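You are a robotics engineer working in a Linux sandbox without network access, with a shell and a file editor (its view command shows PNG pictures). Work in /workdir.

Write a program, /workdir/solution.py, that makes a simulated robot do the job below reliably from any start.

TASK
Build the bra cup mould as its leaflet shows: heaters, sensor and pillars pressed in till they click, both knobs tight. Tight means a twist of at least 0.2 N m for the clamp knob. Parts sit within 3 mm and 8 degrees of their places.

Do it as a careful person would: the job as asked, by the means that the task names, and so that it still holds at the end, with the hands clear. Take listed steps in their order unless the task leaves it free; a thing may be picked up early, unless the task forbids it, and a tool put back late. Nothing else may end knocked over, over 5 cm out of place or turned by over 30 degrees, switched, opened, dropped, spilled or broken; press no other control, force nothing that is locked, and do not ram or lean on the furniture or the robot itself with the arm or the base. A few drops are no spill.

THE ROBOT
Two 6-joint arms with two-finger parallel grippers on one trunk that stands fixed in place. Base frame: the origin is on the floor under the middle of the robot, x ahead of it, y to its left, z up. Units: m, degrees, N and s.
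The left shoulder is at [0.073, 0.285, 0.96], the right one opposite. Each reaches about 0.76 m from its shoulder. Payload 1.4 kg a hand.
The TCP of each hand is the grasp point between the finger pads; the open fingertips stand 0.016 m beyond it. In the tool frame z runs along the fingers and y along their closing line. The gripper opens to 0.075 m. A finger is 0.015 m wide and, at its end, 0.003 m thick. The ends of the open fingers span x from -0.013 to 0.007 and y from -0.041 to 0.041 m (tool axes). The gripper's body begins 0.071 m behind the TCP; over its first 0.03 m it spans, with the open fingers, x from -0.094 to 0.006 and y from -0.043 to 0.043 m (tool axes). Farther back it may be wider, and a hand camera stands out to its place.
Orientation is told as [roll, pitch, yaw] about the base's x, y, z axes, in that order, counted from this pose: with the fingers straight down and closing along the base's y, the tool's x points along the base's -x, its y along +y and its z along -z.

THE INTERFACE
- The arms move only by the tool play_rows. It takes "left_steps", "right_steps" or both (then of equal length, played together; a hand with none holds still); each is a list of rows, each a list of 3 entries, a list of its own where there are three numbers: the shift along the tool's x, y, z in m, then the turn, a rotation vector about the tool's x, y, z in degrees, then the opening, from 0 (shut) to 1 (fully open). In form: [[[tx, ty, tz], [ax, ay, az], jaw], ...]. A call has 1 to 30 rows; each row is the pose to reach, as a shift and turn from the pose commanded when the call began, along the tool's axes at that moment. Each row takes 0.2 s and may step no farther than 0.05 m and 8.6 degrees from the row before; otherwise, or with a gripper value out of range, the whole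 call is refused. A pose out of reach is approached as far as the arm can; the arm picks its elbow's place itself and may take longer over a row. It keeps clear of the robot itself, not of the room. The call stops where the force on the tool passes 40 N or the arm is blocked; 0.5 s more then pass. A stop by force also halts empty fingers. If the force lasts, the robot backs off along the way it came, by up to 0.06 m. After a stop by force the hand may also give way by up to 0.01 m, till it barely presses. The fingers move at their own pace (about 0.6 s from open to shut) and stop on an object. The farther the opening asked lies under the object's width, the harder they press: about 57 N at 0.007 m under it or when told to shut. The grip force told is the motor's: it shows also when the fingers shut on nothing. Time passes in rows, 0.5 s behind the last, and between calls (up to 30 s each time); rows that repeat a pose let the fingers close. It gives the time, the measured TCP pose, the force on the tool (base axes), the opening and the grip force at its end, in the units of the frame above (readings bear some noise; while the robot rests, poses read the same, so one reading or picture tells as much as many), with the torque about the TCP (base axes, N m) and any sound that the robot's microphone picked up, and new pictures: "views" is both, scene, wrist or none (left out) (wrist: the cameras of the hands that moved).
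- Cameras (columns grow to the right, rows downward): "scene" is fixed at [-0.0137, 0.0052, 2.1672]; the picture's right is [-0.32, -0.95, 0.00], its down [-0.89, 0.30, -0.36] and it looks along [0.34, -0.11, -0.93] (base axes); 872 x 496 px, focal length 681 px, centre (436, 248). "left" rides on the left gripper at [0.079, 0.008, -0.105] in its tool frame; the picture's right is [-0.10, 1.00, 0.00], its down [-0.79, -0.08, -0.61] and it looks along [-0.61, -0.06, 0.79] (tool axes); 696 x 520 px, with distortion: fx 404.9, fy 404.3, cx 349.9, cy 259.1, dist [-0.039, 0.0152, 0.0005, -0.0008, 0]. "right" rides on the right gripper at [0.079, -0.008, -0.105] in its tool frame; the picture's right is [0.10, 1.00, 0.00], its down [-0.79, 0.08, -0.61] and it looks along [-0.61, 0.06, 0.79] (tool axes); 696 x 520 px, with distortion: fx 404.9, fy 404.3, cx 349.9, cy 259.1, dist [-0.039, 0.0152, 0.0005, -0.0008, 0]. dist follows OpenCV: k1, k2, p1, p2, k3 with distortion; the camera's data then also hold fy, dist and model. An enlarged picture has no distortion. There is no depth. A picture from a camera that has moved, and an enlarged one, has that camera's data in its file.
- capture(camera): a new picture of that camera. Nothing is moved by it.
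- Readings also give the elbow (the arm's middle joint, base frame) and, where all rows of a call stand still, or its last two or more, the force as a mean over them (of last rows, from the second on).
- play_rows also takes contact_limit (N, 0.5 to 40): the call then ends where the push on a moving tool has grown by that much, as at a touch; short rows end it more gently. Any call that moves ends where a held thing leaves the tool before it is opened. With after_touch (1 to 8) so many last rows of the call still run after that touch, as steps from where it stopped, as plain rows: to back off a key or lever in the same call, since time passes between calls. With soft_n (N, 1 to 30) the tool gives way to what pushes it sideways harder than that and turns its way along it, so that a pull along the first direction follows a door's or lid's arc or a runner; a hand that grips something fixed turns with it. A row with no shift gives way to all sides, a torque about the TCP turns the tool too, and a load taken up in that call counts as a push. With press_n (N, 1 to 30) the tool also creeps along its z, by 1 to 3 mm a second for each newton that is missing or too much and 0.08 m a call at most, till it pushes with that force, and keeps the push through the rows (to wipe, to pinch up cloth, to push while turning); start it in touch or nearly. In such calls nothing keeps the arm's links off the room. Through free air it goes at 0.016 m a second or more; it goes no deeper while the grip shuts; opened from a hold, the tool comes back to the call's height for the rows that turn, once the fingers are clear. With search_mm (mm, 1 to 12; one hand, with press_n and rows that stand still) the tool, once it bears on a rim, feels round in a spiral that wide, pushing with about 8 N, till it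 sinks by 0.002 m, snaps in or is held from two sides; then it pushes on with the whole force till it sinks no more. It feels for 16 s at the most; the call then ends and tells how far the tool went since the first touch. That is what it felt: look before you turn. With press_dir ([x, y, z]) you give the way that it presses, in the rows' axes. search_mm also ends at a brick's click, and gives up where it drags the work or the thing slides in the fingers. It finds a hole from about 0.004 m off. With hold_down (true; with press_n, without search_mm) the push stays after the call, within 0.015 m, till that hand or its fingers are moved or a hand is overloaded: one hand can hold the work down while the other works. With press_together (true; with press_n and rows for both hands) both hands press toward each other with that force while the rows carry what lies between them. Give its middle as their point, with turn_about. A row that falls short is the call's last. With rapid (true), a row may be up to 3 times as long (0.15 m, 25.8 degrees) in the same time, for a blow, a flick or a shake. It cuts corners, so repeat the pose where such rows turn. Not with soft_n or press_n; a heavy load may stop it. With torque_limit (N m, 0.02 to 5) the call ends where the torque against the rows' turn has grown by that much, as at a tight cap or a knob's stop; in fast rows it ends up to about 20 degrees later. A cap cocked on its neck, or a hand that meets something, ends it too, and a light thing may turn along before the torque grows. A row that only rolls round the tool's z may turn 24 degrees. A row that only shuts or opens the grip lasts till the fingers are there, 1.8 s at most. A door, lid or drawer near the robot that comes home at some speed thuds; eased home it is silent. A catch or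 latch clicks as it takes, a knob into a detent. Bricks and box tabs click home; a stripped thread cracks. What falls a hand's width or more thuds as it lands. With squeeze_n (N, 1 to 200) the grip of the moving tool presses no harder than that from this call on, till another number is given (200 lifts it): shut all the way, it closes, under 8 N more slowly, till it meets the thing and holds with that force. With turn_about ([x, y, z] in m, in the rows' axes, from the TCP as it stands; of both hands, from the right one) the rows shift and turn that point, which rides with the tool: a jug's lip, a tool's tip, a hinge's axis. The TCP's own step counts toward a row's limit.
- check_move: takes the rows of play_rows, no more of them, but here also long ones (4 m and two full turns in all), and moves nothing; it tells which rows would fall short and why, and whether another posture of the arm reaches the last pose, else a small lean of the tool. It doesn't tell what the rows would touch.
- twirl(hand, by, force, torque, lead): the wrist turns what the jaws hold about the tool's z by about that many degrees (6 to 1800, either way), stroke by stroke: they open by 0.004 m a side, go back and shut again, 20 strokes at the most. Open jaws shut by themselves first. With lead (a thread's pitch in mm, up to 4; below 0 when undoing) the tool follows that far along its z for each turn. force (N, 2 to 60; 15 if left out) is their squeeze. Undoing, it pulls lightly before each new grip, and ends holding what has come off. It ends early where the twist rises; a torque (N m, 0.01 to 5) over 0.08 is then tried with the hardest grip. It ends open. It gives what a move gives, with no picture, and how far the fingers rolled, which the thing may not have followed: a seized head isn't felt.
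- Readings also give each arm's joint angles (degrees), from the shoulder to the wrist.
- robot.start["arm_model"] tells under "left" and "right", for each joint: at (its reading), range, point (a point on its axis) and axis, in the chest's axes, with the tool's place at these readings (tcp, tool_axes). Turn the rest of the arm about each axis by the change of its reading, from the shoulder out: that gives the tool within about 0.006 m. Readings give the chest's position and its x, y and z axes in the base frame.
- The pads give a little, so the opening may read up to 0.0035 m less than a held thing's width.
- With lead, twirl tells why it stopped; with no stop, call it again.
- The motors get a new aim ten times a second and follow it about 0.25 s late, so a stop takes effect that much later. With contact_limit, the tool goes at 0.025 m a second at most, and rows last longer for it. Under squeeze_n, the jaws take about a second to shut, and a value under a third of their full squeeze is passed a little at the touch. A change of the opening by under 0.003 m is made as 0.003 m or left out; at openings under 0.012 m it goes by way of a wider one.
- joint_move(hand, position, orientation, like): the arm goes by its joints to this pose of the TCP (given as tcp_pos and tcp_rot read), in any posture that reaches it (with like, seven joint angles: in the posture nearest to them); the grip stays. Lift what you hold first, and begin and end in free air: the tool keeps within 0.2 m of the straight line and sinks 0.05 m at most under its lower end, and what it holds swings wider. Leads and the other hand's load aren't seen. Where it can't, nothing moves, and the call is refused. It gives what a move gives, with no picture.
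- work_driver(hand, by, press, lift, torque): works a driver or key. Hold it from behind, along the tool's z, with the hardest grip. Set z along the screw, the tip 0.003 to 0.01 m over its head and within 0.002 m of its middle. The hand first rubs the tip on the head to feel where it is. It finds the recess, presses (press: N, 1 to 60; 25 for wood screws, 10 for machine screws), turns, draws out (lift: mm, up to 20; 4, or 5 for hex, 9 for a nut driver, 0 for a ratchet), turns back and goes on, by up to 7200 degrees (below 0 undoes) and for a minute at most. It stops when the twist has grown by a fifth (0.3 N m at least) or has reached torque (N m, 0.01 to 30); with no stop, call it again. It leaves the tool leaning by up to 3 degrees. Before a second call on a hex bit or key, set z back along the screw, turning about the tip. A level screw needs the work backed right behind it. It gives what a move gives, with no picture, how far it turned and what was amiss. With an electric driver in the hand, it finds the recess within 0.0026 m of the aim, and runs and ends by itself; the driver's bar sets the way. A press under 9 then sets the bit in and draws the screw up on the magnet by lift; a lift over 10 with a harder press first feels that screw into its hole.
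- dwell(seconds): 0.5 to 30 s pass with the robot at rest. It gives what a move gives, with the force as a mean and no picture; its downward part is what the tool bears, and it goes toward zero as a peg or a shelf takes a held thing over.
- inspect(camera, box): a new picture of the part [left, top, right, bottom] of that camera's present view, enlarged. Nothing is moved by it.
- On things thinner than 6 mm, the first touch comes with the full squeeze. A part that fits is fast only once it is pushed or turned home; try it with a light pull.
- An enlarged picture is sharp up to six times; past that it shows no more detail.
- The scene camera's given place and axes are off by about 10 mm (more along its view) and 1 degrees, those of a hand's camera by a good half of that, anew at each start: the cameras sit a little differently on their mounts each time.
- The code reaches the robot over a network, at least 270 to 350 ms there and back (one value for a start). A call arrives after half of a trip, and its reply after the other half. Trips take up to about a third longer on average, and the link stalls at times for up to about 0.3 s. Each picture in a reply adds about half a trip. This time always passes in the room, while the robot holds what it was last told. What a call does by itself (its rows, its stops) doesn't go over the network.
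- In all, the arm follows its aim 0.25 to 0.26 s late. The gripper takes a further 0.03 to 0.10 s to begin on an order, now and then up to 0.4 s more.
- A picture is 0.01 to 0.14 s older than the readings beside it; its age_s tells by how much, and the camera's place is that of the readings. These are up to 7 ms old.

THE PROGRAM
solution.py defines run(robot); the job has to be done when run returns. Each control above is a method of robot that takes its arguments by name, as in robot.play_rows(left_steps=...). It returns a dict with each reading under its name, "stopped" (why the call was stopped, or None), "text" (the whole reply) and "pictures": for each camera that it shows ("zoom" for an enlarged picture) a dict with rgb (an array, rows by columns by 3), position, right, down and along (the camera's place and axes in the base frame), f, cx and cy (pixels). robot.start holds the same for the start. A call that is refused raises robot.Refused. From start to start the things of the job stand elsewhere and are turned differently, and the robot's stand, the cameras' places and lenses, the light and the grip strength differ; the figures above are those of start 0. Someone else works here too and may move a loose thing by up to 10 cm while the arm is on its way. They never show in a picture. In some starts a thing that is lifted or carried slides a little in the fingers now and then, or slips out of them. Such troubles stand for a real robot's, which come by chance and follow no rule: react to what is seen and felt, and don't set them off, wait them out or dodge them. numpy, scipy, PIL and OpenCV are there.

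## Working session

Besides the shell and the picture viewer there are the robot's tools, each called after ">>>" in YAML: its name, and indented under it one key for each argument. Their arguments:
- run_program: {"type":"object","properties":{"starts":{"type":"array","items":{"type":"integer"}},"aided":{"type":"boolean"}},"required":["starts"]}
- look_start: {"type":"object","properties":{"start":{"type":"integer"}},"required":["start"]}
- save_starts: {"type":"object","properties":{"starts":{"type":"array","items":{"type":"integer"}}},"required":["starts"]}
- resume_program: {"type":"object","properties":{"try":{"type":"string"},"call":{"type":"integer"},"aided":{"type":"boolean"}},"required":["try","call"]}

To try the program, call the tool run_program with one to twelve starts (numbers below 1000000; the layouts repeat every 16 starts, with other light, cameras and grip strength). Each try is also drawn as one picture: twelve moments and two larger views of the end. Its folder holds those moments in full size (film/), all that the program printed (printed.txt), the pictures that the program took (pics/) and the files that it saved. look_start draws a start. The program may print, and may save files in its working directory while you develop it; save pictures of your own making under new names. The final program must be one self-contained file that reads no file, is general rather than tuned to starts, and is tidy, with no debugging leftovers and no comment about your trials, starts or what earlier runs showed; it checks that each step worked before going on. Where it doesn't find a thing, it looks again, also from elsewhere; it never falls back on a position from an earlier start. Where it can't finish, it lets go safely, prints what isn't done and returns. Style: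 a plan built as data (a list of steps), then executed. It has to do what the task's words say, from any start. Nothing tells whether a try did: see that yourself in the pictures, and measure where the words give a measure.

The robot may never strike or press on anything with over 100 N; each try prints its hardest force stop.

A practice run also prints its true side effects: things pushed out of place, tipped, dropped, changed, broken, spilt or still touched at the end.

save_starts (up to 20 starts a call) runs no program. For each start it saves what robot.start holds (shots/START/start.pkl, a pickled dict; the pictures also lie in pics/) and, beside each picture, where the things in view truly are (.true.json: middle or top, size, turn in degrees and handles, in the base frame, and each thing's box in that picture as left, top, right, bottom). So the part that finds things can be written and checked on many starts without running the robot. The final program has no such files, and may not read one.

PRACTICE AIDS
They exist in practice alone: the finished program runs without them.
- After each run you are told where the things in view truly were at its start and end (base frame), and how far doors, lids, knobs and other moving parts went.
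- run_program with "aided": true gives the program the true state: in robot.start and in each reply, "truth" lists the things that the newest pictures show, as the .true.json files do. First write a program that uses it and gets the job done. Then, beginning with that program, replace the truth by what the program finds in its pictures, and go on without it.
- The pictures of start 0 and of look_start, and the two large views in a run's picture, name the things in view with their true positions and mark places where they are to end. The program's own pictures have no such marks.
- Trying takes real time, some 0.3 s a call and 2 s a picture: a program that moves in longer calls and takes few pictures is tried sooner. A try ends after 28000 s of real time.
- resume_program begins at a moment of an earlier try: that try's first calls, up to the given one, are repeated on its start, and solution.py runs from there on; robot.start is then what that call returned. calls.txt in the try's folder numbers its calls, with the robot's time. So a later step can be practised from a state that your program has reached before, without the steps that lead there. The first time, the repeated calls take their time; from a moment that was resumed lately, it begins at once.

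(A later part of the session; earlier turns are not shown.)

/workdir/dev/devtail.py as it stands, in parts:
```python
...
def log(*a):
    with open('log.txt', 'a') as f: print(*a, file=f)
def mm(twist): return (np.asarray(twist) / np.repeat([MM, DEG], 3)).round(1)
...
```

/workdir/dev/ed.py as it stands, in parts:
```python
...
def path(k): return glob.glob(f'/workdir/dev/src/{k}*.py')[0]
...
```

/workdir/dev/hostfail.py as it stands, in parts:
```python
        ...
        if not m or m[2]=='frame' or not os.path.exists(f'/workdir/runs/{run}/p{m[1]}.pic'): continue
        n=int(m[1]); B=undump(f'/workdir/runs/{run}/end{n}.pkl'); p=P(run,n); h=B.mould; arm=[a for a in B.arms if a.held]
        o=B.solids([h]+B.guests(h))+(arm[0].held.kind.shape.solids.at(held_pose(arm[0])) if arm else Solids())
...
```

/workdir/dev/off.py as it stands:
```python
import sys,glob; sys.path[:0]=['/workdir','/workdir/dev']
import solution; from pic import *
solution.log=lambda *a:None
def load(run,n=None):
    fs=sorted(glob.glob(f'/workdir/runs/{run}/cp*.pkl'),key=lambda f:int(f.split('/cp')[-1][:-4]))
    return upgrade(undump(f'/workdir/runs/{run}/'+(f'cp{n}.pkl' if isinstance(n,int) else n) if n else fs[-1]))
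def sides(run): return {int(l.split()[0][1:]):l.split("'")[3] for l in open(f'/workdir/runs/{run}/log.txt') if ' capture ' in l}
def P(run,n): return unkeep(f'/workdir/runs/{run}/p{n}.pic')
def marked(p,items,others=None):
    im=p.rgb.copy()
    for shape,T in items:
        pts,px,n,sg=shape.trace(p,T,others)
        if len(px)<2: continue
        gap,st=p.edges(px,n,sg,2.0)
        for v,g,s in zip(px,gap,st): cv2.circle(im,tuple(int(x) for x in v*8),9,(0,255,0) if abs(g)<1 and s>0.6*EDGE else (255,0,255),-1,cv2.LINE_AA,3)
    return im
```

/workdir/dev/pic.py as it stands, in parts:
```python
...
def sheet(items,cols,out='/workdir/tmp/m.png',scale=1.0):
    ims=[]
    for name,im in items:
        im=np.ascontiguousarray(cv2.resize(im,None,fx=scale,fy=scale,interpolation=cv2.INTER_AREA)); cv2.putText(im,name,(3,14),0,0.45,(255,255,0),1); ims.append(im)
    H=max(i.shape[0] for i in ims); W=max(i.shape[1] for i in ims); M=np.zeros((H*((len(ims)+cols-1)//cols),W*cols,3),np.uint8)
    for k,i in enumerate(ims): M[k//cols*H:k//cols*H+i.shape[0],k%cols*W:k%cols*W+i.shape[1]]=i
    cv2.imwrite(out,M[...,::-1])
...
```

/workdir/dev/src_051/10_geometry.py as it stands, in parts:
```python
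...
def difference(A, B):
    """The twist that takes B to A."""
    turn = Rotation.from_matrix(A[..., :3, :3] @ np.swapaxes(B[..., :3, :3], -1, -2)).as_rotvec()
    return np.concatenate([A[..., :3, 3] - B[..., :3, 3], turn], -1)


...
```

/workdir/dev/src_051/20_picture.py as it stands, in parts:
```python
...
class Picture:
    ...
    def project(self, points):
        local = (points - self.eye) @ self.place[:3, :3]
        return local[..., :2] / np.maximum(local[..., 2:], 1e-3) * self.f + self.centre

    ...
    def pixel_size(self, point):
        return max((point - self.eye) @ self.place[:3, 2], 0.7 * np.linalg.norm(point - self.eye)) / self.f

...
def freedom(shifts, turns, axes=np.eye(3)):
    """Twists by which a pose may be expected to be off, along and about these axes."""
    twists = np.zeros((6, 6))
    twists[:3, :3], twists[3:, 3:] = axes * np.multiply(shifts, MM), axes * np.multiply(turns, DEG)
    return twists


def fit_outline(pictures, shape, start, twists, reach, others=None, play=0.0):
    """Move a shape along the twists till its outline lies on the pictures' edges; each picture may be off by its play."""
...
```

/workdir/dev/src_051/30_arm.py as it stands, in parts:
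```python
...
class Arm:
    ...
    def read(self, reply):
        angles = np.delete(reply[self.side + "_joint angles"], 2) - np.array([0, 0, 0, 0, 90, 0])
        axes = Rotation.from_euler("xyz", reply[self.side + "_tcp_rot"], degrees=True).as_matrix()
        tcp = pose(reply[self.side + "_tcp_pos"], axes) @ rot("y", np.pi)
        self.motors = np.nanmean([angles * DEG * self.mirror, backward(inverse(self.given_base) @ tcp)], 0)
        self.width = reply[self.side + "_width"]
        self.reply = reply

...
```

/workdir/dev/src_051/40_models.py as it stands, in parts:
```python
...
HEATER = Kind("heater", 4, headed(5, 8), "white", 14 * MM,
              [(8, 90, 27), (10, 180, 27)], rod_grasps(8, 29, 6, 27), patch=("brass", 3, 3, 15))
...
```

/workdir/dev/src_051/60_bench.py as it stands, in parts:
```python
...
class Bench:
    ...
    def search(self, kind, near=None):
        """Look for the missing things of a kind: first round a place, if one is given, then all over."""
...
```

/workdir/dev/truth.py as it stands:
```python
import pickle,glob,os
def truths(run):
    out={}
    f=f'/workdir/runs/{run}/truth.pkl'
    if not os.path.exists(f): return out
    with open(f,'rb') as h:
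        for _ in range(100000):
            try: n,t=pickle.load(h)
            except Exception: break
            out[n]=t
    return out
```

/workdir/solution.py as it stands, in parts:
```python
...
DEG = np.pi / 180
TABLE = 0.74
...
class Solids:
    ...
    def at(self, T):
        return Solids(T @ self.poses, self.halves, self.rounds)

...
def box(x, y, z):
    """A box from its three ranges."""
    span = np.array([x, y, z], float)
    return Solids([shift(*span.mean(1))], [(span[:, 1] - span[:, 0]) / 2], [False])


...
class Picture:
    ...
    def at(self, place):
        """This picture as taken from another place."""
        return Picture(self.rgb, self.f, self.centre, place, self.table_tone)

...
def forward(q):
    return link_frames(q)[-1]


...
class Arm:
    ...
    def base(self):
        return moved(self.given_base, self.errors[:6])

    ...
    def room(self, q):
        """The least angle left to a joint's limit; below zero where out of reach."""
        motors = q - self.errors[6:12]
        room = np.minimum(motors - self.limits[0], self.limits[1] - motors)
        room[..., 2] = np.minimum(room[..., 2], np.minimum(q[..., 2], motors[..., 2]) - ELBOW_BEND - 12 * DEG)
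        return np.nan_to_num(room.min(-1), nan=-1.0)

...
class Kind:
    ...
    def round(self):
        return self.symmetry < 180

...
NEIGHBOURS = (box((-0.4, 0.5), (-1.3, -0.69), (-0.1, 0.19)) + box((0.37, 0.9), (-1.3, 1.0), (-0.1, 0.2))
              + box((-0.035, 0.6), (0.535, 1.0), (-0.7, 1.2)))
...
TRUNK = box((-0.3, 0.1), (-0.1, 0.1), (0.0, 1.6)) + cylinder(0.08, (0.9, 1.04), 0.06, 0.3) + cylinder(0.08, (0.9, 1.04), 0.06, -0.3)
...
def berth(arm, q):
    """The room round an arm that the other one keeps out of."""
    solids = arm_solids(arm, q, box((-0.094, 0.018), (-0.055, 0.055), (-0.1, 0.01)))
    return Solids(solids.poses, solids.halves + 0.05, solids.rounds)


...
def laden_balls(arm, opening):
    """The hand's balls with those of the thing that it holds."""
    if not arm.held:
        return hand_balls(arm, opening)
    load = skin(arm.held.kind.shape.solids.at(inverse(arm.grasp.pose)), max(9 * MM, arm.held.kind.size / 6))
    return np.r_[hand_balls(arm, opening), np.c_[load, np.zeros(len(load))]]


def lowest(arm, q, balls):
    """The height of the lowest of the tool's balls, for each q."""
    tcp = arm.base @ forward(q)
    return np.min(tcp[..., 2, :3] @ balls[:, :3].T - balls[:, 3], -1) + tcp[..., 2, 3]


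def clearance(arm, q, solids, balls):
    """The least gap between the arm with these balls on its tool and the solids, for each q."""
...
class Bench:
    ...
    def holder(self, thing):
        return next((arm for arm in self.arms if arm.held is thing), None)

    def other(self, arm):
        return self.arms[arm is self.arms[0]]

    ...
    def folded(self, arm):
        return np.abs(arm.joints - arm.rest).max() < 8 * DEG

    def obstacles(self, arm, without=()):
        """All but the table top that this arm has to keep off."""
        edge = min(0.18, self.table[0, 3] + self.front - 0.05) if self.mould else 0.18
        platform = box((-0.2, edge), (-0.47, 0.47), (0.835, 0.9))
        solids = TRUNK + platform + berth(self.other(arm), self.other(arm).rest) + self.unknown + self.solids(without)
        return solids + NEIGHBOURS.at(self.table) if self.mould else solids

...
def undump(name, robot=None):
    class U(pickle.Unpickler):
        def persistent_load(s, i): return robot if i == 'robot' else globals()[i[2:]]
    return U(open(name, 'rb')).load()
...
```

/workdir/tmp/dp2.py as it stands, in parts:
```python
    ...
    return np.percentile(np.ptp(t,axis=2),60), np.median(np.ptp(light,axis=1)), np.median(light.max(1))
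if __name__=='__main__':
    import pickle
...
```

```bash
cd /workdir; cat > tmp/nw.py <<'EOF'
import sys; sys.path[:0]=['/workdir/dev']
from off import *
import solution as S
def parts(B,arm):
    edge = min(0.18, B.table[0, 3] + B.front - 0.05)
    d={'trunk':TRUNK,'platform':box((-0.2, edge), (-0.47, 0.47), (0.835, 0.9)),'berth':berth(B.other(arm),B.other(arm).rest),'berthnow':berth(B.other(arm),B.other(arm).joints),'nb':NEIGHBOURS.at(B.table),'leaflet':B.leaflet}
    for k,t in enumerate(B.things):
        if not B.holder(t): d[f'{t.kind.name}{k}']=t.solids
    return d
def report(B,arm,q,name):
    balls=laden_balls(arm,max(arm.width,arm.opening))
    g={k:clearance(arm,q[None],s,balls)[0] for k,s in parts(B,arm).items()}
    print(' ',name,arm.side,(q/DEG).round(),'tcp',(arm.base@forward(q))[:3,3].round(3),'low',round(lowest(arm,q,balls)-TABLE,3),'room',round(arm.room(q)/DEG,1),{k:round(v*1000) for k,v in g.items() if v<.02})
if __name__=='__main__':
  for run,n in (('051_start44',387),('051_start44',405),('051_start48',332),('051_start56',503),('051_start56',511)):
    B=undump(f'runs/{run}/end{n}.pkl'); print(run,n)
    for arm in B.arms:
        print(' ',arm.side,'folded',B.folded(arm),'held',arm.held and arm.held.kind.name,arm.width,arm.opening)
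        report(B,arm,arm.joints,'now')
        if not B.folded(arm): report(B,arm,arm.rest,'rest')
EOF
python3 tmp/nw.py; grep -v '^   #' runs/051_start48/log.txt | sed -n '/TROUBLE 316/,/TROUBLE 352/p' | cut -c1-170
```

```text
051_start44 387
  right folded True held None 0.034 0.034
  now right [  9. -37. 107.  79. -10. -20.] tcp [ 0.21 -0.26  1.08] low 0.324 room 7.0 {'berthnow': -13}
  left folded False held None 0.032 0.032
  now left [-71.  81.  29.  68. -42.  96.] tcp [ 0.38 -0.17  0.81] low 0.035 room 3.7 {'platform': 17, 'berth': 16, 'berthnow': 18}
  rest left [-14. -37. 106.  79.  18.  30.] tcp [0.21 0.23 1.09] low 0.335 room 6.4 {}
051_start44 405
  right folded True held None 0.034 0.034
  now right [  9. -37. 107.  79. -10. -20.] tcp [ 0.21 -0.26  1.08] low 0.324 room 7.0 {'berthnow': -5}
  left folded False held None 0.032 0.032
  now left [-71.  80.  33.  63. -44.  96.] tcp [ 0.38 -0.17  0.8 ] low 0.032 room 7.6 {'platform': 15, 'berth': 19}
  rest left [-14. -37. 106.  79.  18.  30.] tcp [0.21 0.23 1.09] low 0.335 room 6.4 {}
051_start48 332
  right folded True held None 0.0748 0.075
  now right [  5. -36. 108.  80.  -5. -16.] tcp [ 0.21 -0.28  1.07] low 0.313 room 7.0 {}
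  left folded False held heater 0.0148 0.0
  now left [-60.  72.  47.  22.  22.  23.] tcp [ 0.32 -0.27  0.77] low 0.011 room 20.3 {}
  rest left [-15. -37. 104.  79.  21.  34.] tcp [0.19 0.22 1.1 ] low 0.343 room 6.5 {}
051_start56 503
  right folded True held None 0.0745 0.075
  now right [ 13. -38. 105.  79. -17. -28.] tcp [ 0.21 -0.23  1.09] low 0.334 room 7.6 {}
  left folded False held None 0.0292 0.029
  now left [-69.  43. 101. -10. -32. -29.] tcp [ 0.32 -0.17  0.8 ] low 0.041 room 54.4 {'platform': 15}
  rest left [ -9. -36. 106.  80.  12.  16.] tcp [0.21 0.25 1.08] low 0.326 room 8.3 {}
051_start56 511
  right folded False held None 0.0289 0.029
  now right [ 45.  14. 145.   6.  44.  74.] tcp [ 0.31 -0.17  0.79] low 0.03 room 27.9 {'platform': 15}
  rest right [ 13. -37. 105.  79. -17. -28.] tcp [ 0.21 -0.23  1.09] low 0.335 room 7.6 {}
  left folded True held None 0.0292 0.029
  now left [ -9. -37. 107.  79.  12.  17.] tcp [0.21 0.25 1.08] low 0.325 room 8.9 {}
TROUBLE 316 fit heater 2 of 4 : the heater is not where it was @ fit_part>move>carry>approach
SEARCH heater 318
host plate 0.7 62 [-1.9  2.7 -0.4  0.   0.  -0.3]
host rack 0.65 69 [ 6.4 -0.3  0.1  0.   0.   0.4]
recheck heater 0.71 0.68 87 0.78 [ 1.8  0.1  0.2 -0.  -0.   1.2]
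sift heater 2.19 True [ 324. -277.  748.]
SEARCHED heater 4 missing 0
plan heater 12.1 84 0r7:1.9 135r7:3.1 135r2:0.5 1r2:0.6
plan heater 10.3 42 0l11:0.6 148l11:2.2 148r2:0.5 1r2:0.6
recheck heater 0.77 0.77 60 0.7 [-1.6 -2.6 -0.1  0.1  0.   0. ]
recheck heater 0.61 0.7 74 nan [ 0.3 -1.6 -1.4  0.4 -0.  -1.8]
seize heater left miss [ 0.4 -1.   0.9  0.1 -0.4  0.3] tilt 45
TROUBLE 332 fit heater 2 of 4 : the left arm finds no free way @ fit_part>move>carry>put>bring>travel>dropping>steer
held heater 0.88 18 [ 0.5 -0.   0.3  0.  -0.  -0. ] aside 0 endon 1
suit 0.0 12
held heater 0.88 18 [ 0.5 -0.   0.3  0.  -0.   0. ] aside 0 endon 1
put heater height 0.2 heard 
plan heater 12.5 84 0r7:1.9 137r7:3.1 137r3:0.8 1r3:0.8
plan heater 10.7 49 0l11:0.5 148l11:2.2 148r3:0.8 1r3:0.8
recheck heater 0.67 0.6 52 1.0 [-11.3   4.2  -0.2  12.  179.6  -0. ]
plan heater 10.5 49 0l12:0.7 148l12:2.0 148r3:0.8 1r3:0.8
recheck heater 0.66 0.77 48 nan [ 2.7  0.6 -0.2  0.1 -0.   7.8]
plan heater 10.8 49 0l11:0.6 148l11:2.2 148r3:0.8 1r3:0.8
recheck heater 0.52 0.57 83 nan [0.1 0.5 0.  0.  0.  0. ]
seize heater left miss [-0.3  0.9 -0.4 -0.  -0.2  0.3] tilt 45
TROUBLE 352 fit heater 2 of 4 : the left arm finds no free way @ fit_part>move>carry>put>bring>travel>dropping>steer
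```

```bash
cd /workdir; grep -v '^   #' runs/051_start48/log.txt | sed -n '/^survey/,/TROUBLE 213/p' | grep -v '^\(host\|watch\|peck\|SEARCH\)' | cut -c1-190; python3 - <<'EOF'
import sys; sys.path[:0]=['/workdir/dev']
from truth import truths
T=truths('051_start48'); last={}
for k in sorted(T):
    for t in T[k]:
        if 'pillar' in t['name'] or 'heater' in t['name']:
            key=(t['name'][:6],tuple(round(v,2) for v in t['centre']))
            if key not in last: last[key]=k; print(k,key) if k>100 else None
EOF
```

```text
survey 24 [('plate', 0.0, array([ 486., -177.,  760.])), ('rack', np.float64(1.78), array([ 517., -470.,  758.])), ('pillar', 0.0, array([ 567., -377.,  783.])), ('pillar', 0.0, array([ 559.
CHECKPOINT 138
STEP fetch the parts that lie out of the way 138 cpu 142 wall 1234 MB 241 263
stray heater [ 680. -594.  748.]
plan heater 7.7 18 0r36:2.7 2r36:0.1
room heater {'pillar3': -3}
plan pillar 8.4 2 0r12:0.9 7r12:0.6
plan pillar 8.4 2 0r12:0.9 7r12:0.6
recheck pillar 0.59 0.59 101 nan [ 0.  -0.   0.1  0.  -0.1 -0. ]
recheck pillar 0.72 0.72 39 nan [-0.2 -0.1  1.   0.1 -0.  -0. ]
seize pillar right miss [-1.3  3.2 -1.7 -0.3 -0.  -0.1] tilt 37
held pillar 0.0 4 [ 0.  0.  0.  0. -0.  0.] aside 0 endon 1
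put pillar height -0.5 heard 
plan heater 7.8 18 0r36:1.9 2r36:0.1
recheck heater 0.56 0.55 106 1.0 [-2.4 -0.1 -1.7 -0.1  0.1 -1. ]
recheck heater 0.58 0.6 133 1.0 [ 5.5  0.9 -6.2 -0.4  0.5 -0.8]
plan heater 7.3 18 0r36:1.0 2r36:0.4
recheck heater 0.51 0.61 155 1.0 [-1.5 -0.4 -4.7 -0.3  0.4  0.9]
seize heater right miss [-0.6 -1.   0.1  0.2 -0.2 -0.1] tilt 54
TROUBLE 166 fetch the parts that lie out of the way : the fingers missed the heater @ fetch_strays>move_aside>move>carry>seize
recheck heater 0.56 0.53 82 0.98 [ 1.4  0.3 -0.4  0.  -0.  -1.7]
sift heater 0.91 True [ 710. -655.  748.]
stray heater [ 736. -446.  748.]
plan heater 6.9 10 0r36:1.1 6r36:0.6
room heater {'pillar2': -15, 'rack14': -9}
plan pillar 3.1 2 0r3:0.2 1r3:0.0
plan pillar 3.2 2 0r3:0.2 1r3:0.1
drag [-32.   0.   0.] gap 15.0 swept 0
recheck pillar 0.59 0.59 101 nan [ 0.5  0.4 -0.2  0.1  0.  -0. ]
recheck pillar 0.74 0.72 100 nan [ 0.7 -0.2 -1.1 -0.1  0.   0. ]
seize pillar right miss [ 1.5 -0.4 -0.5  0.2  0.   0. ] tilt 15
locate rack 0.54 465 [-5.3  3.2 -1.   0.1  0.1 -3.1]
locate rack 0.51 372 [-5.3  3.6  1.3  0.2 -0.  -3.4]
plan heater 7.5 14 0r36:1.7 6r36:0.5
recheck heater 0.64 0.67 79 1.0 [-0.7  0.7 -1.9 -0.1 -0.1  0. ]
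recheck heater 0.72 0.68 100 nan [ 2.4  0.2 -3.9  0.2  0.2  0.7]
seize heater right miss [ 1.5  0.5  0.5 -0.   0.4 -0.2] tilt 50
put heater height -1.1 heard 
stray heater [ 710. -655.  748.]
TROUBLE 205 fetch the parts that lie out of the way : no grasp takes a heater to its place @ fetch_strays>move_aside>move>make_room
recheck heater 0.56 0.56 99 1.0 [-0.7  1.2 -0.7 -0.1  0.2 -0.6]
sift heater 0.97 True [ 711. -653.  748.]
stray heater [ 711. -653.  748.]
TROUBLE 213 fetch the parts that lie out of the way : no grasp takes a heater to its place @ fetch_strays>move_aside>move>make_room
151 ('guide ', (0.57, -0.44, 0.79))
151 ('guide ', (0.43, -0.76, 0.78))
157 ('guide ', (0.43, -0.76, 0.75))
171 ('heater', (0.71, -0.67, 0.75))
187 ('guide ', (0.53, -0.38, 0.79))
187 ('guide ', (0.53, -0.43, 0.79))
187 ('guide ', (0.53, -0.48, 0.79))
209 ('heater', (0.35, -0.67, 0.75))
273 ('heater', (0.36, -0.71, 0.75))
287 ('heater', (0.55, -0.14, 0.8))
297 ('heater', (0.57, -0.12, 0.8))
312 ('heater', (0.56, -0.12, 0.76))
314 ('heater', (0.33, -0.29, 0.75))
333 ('heater', (0.33, -0.29, 0.77))
335 ('heater', (0.32, -0.3, 0.77))
344 ('heater', (0.32, -0.29, 0.75))
353 ('heater', (0.32, -0.29, 0.77))
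370 ('heater', (0.32, -0.3, 0.78))
397 ('heater', (0.32, -0.3, 0.75))
```

```bash
cd /workdir; grep -v '^   #' runs/051_start41/log.txt | sed -n '/^STEP fetch/,/STEP fit heater 1/p;/^STEP fit spring 4/,$p' | grep -v '^\(host\|watch\|peck\|SEARCH\|CHECK\)' | cut -c1-150 | head -50; python3 - <<'EOF'
import sys; sys.path[:0]=['/workdir/dev']
from truth import truths
T=truths('051_start41'); last={}
for k in sorted(T):
    for t in T[k]:
        if 'spring' in t['name']:
            key=(t['name'][:6],tuple(round(v,2) for v in t['centre']))
            if key not in last: last[key]=k; print(k,key) if k>100 and key[1][0]>.68 else None
EOF
```

```text
STEP fetch the parts that lie out of the way 109 cpu 94 wall 752 MB 231 245
stray heater [ 728. -381.  748.]
plan heater 7.3 22 0r36:2.5 15r36:0.2
room heater {'pillar0': -4, 'pillar1': -6}
plan pillar 9.4 2 0r13:2.1 18r13:0.3
plan pillar 9.4 2 0r13:2.1 18r13:0.3
recheck pillar 0.66 0.65 99 nan [ 0.5 -0.2 -0.3 -0.5 -0.   0. ]
recheck pillar 0.73 0.73 104 nan [-0.5 -0.4  0.4  0.  -0.   0. ]
seize pillar right miss [ 1.4 -0.7 -0.8  0.1  0.3  0.1] tilt 56
held pillar 0.75 87 [ 1.9  0.1 -0.6 -0.1  1.   0.1] aside 0 endon 0
put pillar height 0.8 heard 
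plan heater 7.6 20 0r36:2.3 15r36:0.4
room heater {'pillar0': -6}
plan pillar 9.2 2 0r13:2.1 18r13:0.2
plan pillar 9.2 2 0r13:2.1 18r13:0.2
recheck pillar 0.61 0.59 99 nan [ 0.1 -0.3 -0.2 -0.3 -0.1  0. ]
recheck pillar 0.65 0.67 102 nan [-0.5 -0.4  0.2  0.1 -0.  -0. ]
seize pillar right miss [-1.9  0.9 -0.2  0.1 -0.2 -0.1] tilt 55
TROUBLE 137 fetch the parts that lie out of the way : the right arm was stopped: stopped in row 6 (right hand): the held thing left the tool; the comm
recheck pillar 0.5 0.45 125 nan [-1.9 -0.3  0.1 -0.  -0.  -2.3]
sift pillar 1.42 True [439. -13. 746.]
stray heater [ 728. -381.  748.]
plan heater 7.6 20 0r36:2.5 27r36:0.3
recheck heater 0.76 0.73 106 1.0 [-0.2 -1.4 -0.6 -0.   0.  -0.7]
recheck heater 0.53 0.27 51 nan [-1.1 -0.3  1.2  0.3 -0.1  0.3]
seize heater right miss [ 0.2 -1.2 -0.5  0.1 -0.1 -0. ] tilt 45
put heater height 1.4 heard 
STEP fit heater 1 of 4 161 cpu 124 wall 1097 MB 254 282
STEP fit spring 4 of 4 654 cpu 229 wall 3124 MB 254 282
plan spring 8.7 35 0r45:1.3 5r45:0.6 5r3:0.0 1r3:0.2
recheck spring 0.69 0.71 106 0.98 [-0.2  1.5 -2.3 -0.5 -0.3  0.2]
recheck spring 0.88 0.81 52 0.75 [ 3.6 -2.1 -1.5 -0.1  0.   2.2]
seize spring right miss [-0.3  0.4 -1.3  0.1  0.  -0. ] tilt 55
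TROUBLE 663 fit spring 4 of 4 : the right arm was stopped: stopped in row 9 (right hand): the held thing left the tool; the commanded pose is now the 
recheck spring 0.96 0.96 34 0.98 [-31.3 -35.5   0.1   0.1   0.1 179.4]
sift spring 1.17 True [ 744. -513.  750.]
TROUBLE 682 fit spring 4 of 4 : no grasp takes a spring to its place @ fit_part>move>make_room
recheck spring 0.97 0.96 41 1.0 [ 3.1  1.3 -0.1 -0.   0.  -1.3]
sift spring 0.97 True [ 744. -516.  750.]
TROUBLE 688 fit spring 4 of 4 : no grasp takes a spring to its place @ fit_part>move>make_room
recheck spring 1.0 1.0 36 1.0 [-0.5 -0.5 -0.4 -0.   0.  -0.1]
sift spring 1.3 True [ 744. -514.  750.]
TROUBLE 694 fit spring 4 of 4 : no grasp takes a spring to its place @ fit_part>move>make_room
recheck spring 0.89 0.79 34 0.98 [ 0.9  0.5 -0.  -0.   0.  -1.9]
sift spring 1.08 True [ 745. -514.  750.]
TROUBLE 700 fit spring 4 of 4 : no grasp takes a spring to its place @ fit_part>move>make_room
recheck spring 0.92 0.93 33 0.98 [ 0.7 -0.  -0.1 -0.1  0.1 -1.2]
sift spring 0.9 True [ 744. -513.  750.]
TROUBLE 708 fit spring 4 of 4 : no grasp takes a spring to its place @ fit_part>move>make_room
recheck spring 0.73 0.67 34 0.91 [ 1.4  0.8  0.1 -0.1  0.1 -2.9]
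668 ('die sp', (0.74, -0.51, 0.75))
```

```bash
cd /workdir; cat > tmp/zr.py <<'EOF'
import glob,re,numpy as np
rows=[]
for f in sorted(glob.glob('runs/04[89]_*/log.txt')+glob.glob('runs/051_*/log.txt')):
    L=open(f).read().split('\n'); last=None; p=None; prev=''
    for i,l in enumerate(L):
        m=re.search(r' ([rl]) n\d+ p\[(.*?)\]',l)
        if m: p=np.array(eval(m.group(2))); side=m.group(1)
        if l.startswith('recheck'): last=(l.split()[1],np.array(l[l.index('[')+1:-1].split(),float),prev.startswith('host'))
        if l.startswith('seize') and last and not last[2] and last[0] in('heater','sensor','spring','knob'):
            base=np.array([.06,-.3 if side=='r' else .3]); d=p[:2]-base
            bad=any(x.startswith('TROUBLE') for x in L[i:i+3])
            rows.append((last[0],np.linalg.norm(d),np.degrees(np.arctan2(d[1],d[0]))*(1 if side=='r' else -1),last[1][2],bad,f[5:16]))
        if not l.startswith('   #'): prev=l
for kinds in (('heater','sensor'),('spring',),('knob',)):
  a=np.array([r[1:5] for r in rows if r[0] in kinds],float)
  for lo,hi in ((0,.4),(.4,.5),(.5,.6),(.6,.8)):
    for h0,h1 in ((-180,-10),(-10,180)):
        m=(a[:,0]>=lo)&(a[:,0]<hi)&(a[:,1]>=h0)&(a[:,1]<h1)
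        if m.sum(): print(kinds[0],lo,hi,'out' if h0<-90 else 'in',m.sum(),'z',np.percentile(a[m,2],[0,10,50,90,100]).round(1),'bad',int(a[m,3].sum()))
print([(r[0],round(r[1],2),round(r[2]),r[3],r[5]) for r in rows if r[4]])
EOF
python3 tmp/zr.py
```

```text
heater 0 0.4 out 52 z [-3.9 -2.2 -0.4  0.8  1.5] bad 0
heater 0 0.4 in 54 z [-3.4 -2.5 -1.   0.5  2.2] bad 0
heater 0.4 0.5 out 84 z [-4.  -1.9 -0.2  1.6  4. ] bad 0
heater 0.4 0.5 in 56 z [-4.7 -3.  -1.   0.4  1.2] bad 10
heater 0.5 0.6 out 42 z [-6.1 -3.7 -0.6  1.4  2.3] bad 0
heater 0.5 0.6 in 26 z [-4.6 -2.6 -0.7  0.2  2.4] bad 3
heater 0.6 0.8 out 11 z [-4.7 -3.9 -2.6 -0.9  0.6] bad 2
heater 0.6 0.8 in 26 z [-3.7 -1.9 -0.7  1.1  1.3] bad 0
spring 0 0.4 out 18 z [-2.3 -1.2  0.2  0.8  1.3] bad 0
spring 0 0.4 in 35 z [-2.9 -1.9 -0.5  0.3  1.4] bad 0
spring 0.4 0.5 out 13 z [-1.9 -0.7 -0.1  0.6  1.1] bad 0
spring 0.4 0.5 in 10 z [-2.2 -1.7 -0.4  0.7  1. ] bad 0
spring 0.5 0.6 out 11 z [-2.2 -0.7  0.2  1.9  2.3] bad 0
spring 0.5 0.6 in 8 z [-2.9 -2.7 -0.4  0.1  0.2] bad 0
spring 0.6 0.8 out 7 z [-1.5 -1.1 -0.3  0.6  0.8] bad 0
spring 0.6 0.8 in 12 z [-2.3 -2.2 -1.   0.4  0.9] bad 0
knob 0 0.4 out 14 z [-4.1 -3.4 -1.4 -0.4  0.8] bad 0
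knob 0 0.4 in 24 z [-6.  -4.3 -1.8 -0.1  0.8] bad 0
knob 0.4 0.5 out 7 z [-3.  -1.7 -0.4  1.6  1.8] bad 0
knob 0.4 0.5 in 6 z [-6.5 -5.2 -2.  -1.  -0.7] bad 0
knob 0.5 0.6 out 3 z [-3.  -2.5 -0.4  1.1  1.5] bad 0
knob 0.5 0.6 in 8 z [-5.1 -5.  -2.8 -0.2  0.1] bad 6
knob 0.6 0.8 out 3 z [-2.4 -2.1 -0.9 -0.8 -0.8] bad 0
knob 0.6 0.8 in 1 z [1.7 1.7 1.7 1.7 1.7] bad 1
[('knob', np.float64(0.55), 20, np.float64(-4.7), '048_start30'), ('knob', np.float64(0.55), 20, np.float64(-5.1), '048_start30'), ('knob', np.float64(0.56), 20, np.float64(-2.7), '048_start30'), ('knob', np.float64(0.55), 20, np.float64(-1.3), '048_start30'), ('knob', np.float64(0.56), 21, np.float64(-2.8), '048_start30'), ('knob', np.float64(0.55), 20, np.float64(0.1), '048_start30'), ('knob', np.float64(0.61), 31, np.float64(1.7), '048_start30'), ('heater', np.float64(0.45), 34, np.float64(-0.5), '048_start31'), ('heater', np.float64(0.45), 34, np.float64(-1.1), '048_start31'), ('heater', np.float64(0.45), 33, np.float64(-1.7), '048_start31'), ('heater', np.float64(0.51), 44, np.float64(-2.0), '048_start31'), ('heater', np.float64(0.44), 34, np.float64(-1.8), '048_start31'), ('heater', np.float64(0.45), 34, np.float64(-0.6), '048_start31'), ('heater', np.float64(0.51), 44, np.float64(-0.7), '048_start31'), ('heater', np.float64(0.45), 34, np.float64(-2.7), '048_start31'), ('heater', np.float64(0.45), 34, np.float64(-0.2), '048_start31'), ('heater', np.float64(0.51), 44, np.float64(-0.9), '048_start31'), ('heater', np.float64(0.45), 34, np.float64(1.0), '048_start31'), ('heater', np.float64(0.45), 34, np.float64(-3.1), '048_start31'), ('heater', np.float64(0.69), -12, np.float64(-3.6), '049_start19'), ('sensor', np.float64(0.47), 22, np.float64(-1.2), '049_start31'), ('heater', np.float64(0.68), -27, np.float64(-4.7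), '051_start48')]
```

```bash
cd /workdir; grep '^   #1[56][0-9] ' runs/051_start48/log.txt | cut -c1-130; cat > tmp/z2.py <<'EOF'
import sys; sys.path[:0]=['/workdir/dev']
from off import *
run='051_start48'; B=undump(f'runs/{run}/end166.pkl'); t=[t for t in B.things if t.lost][0]; print(t.middle)
ns=[n for n in range(152,166) if os.path.exists(f'runs/{run}/p{n}.pic')]; ps=[P(run,n) for n in ns]; ims=[]
f=fit_outline(ps,HEATER.shape,t.pose,freedom([5,5,10],[.5,.5,6]),.005); f=fit_outline(ps,HEATER.shape,f.pose,freedom([5,5,10],[.5,.5,6]),.005); print(ns,f.support,mm(difference(f.pose,t.pose)))
for n,p in zip(ns,ps):
    g=fit_outline([p],HEATER.shape,f.pose,freedom([5,5,10],[.5,.5,6]),.005); print(n,g.support,mm(difference(g.pose,t.pose)),p.eye)
    u=p.project(t.middle); h=.05/p.pixel_size(t.middle); M=np.array([[1,0,h-u[0]],[0,1,h-u[1]]])*150/h
    ims.append((str(n),cv2.warpAffine(marked(p,[(HEATER.shape,t.pose)]),M,(300,300),flags=cv2.INTER_CUBIC)))
sheet(ims,3)
EOF
python3 tmp/z2.py
```

```text
   #150 t532.4 play_rows r n30 p[0.3953, -0.7608, 0.7893] F[0.4, -0.2, -0.4] w0.0107 g56.4 
   #151 capture {'camera': 'right'}
   #152 t534.3 play_rows r n2 p[0.3969, -0.7578, 0.7743] F[-2.1, 2.9, 1.5] w0.0107 g57.4 
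   #153 t535.8 play_rows r n3 p[0.3962, -0.7567, 0.7659] F[-2.2, 1.4, -0.4] w0.0107 g56.9 
   #154 t536.8 play_rows r n1 p[0.3962, -0.7571, 0.7662] F[1.0, -1.6, -1.5] w0.0107 g56.9 
   #155 t539.6 play_rows r n9 p[0.351, -0.7583, 0.7999] F[1.0, -1.6, -1.4] w0.0278 g0.1 
   #156 t547.8 play_rows r n21 p[0.5932, -0.5887, 0.8579] F[-3.1, 1.7, -0.4] w0.0751 g0.1 
   #157 capture {'camera': 'right'}
   #158 t551.7 play_rows r n10 p[0.6219, -0.594, 0.8039] F[-2.3, 2.2, 0.0] w0.0531 g0.0 
   #159 capture {'camera': 'right'}
   #160 t557.3 play_rows r n7 p[0.6289, -0.6115, 0.8025] F[-2.1, 0.0, 1.3] w0.042 g0.0 
   #161 capture {'camera': 'right'}
   #162 t560.2 play_rows r n3 p[0.6539, -0.6081, 0.7852] F[-3.4, 2.1, 0.4] w0.042 g0.0 
   #163 t561.2 play_rows r n1 p[0.6534, -0.61, 0.7867] F[-0.4, -0.1, 0.2] w0.042 g0.1 
   #164 t562.3 play_rows r n1 p[0.6533, -0.6097, 0.786] F[-3.5, 1.0, 1.1] w0.042 g0.0 
   #165 t564.1 play_rows r n5 p[0.6725, -0.6061, 0.7667] F[-4.4, 1.6, -0.1] w0.042 g0.1 
   #166 t567.5 play_rows r n1 p[0.6721, -0.6053, 0.7636] F[-3.0, 2.1, 0.3] w0.0006 g0.0 
   #167 t568.6 play_rows r n1 p[0.6721, -0.606, 0.7646] F[-1.4, 1.0, 1.1] w0.0006 g0.1 
   #168 t570.0 play_rows r n1 p[0.673, -0.6061, 0.7666] F[-2.5, 1.5, 0.8] w0.0418 g0.0 
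   #169 t571.9 play_rows r n5 p[0.6763, -0.607, 0.8228] F[2.0, -2.2, -0.6] w0.0418 g0.0 
[ 0.68 -0.59  0.75]
[157, 159, 161] 0.5018232998803951 [-0.  -0.1 -4.8  0.  -0.   0.5]
157 0.6674829343784039 [ 1.6 -0.5 -6.4  0.  -0.1  0.7] [ 0.49 -0.6   0.92]
159 0.6054310900304727 [ 1.2  0.5 -6.1  0.1 -0.1  0.8] [ 0.5  -0.55  0.82]
161 0.6048649430291472 [ 0.2 -0.  -4.8  0.1 -0.1  0.7] [ 0.5  -0.62  0.8 ]
```

View /workdir/tmp/m.png

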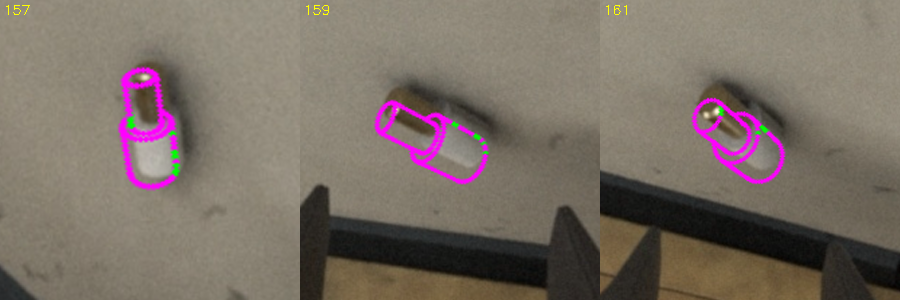

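```bash
cd /workdir; wc -l dev/src/*.py
```

```text
    24 dev/src/00_head.py
   130 dev/src/10_geometry.py
   332 dev/src/20_picture.py
   276 dev/src/30_arm.py
   192 dev/src/40_models.py
   202 dev/src/45_finding.py
   144 dev/src/50_motion.py
   453 dev/src/60_bench.py
   197 dev/src/70_planning.py
   387 dev/src/80_handling.py
   118 dev/src/82_room.py
    91 dev/src/85_knobs.py
   156 dev/src/90_plan.py
  2702 total
```

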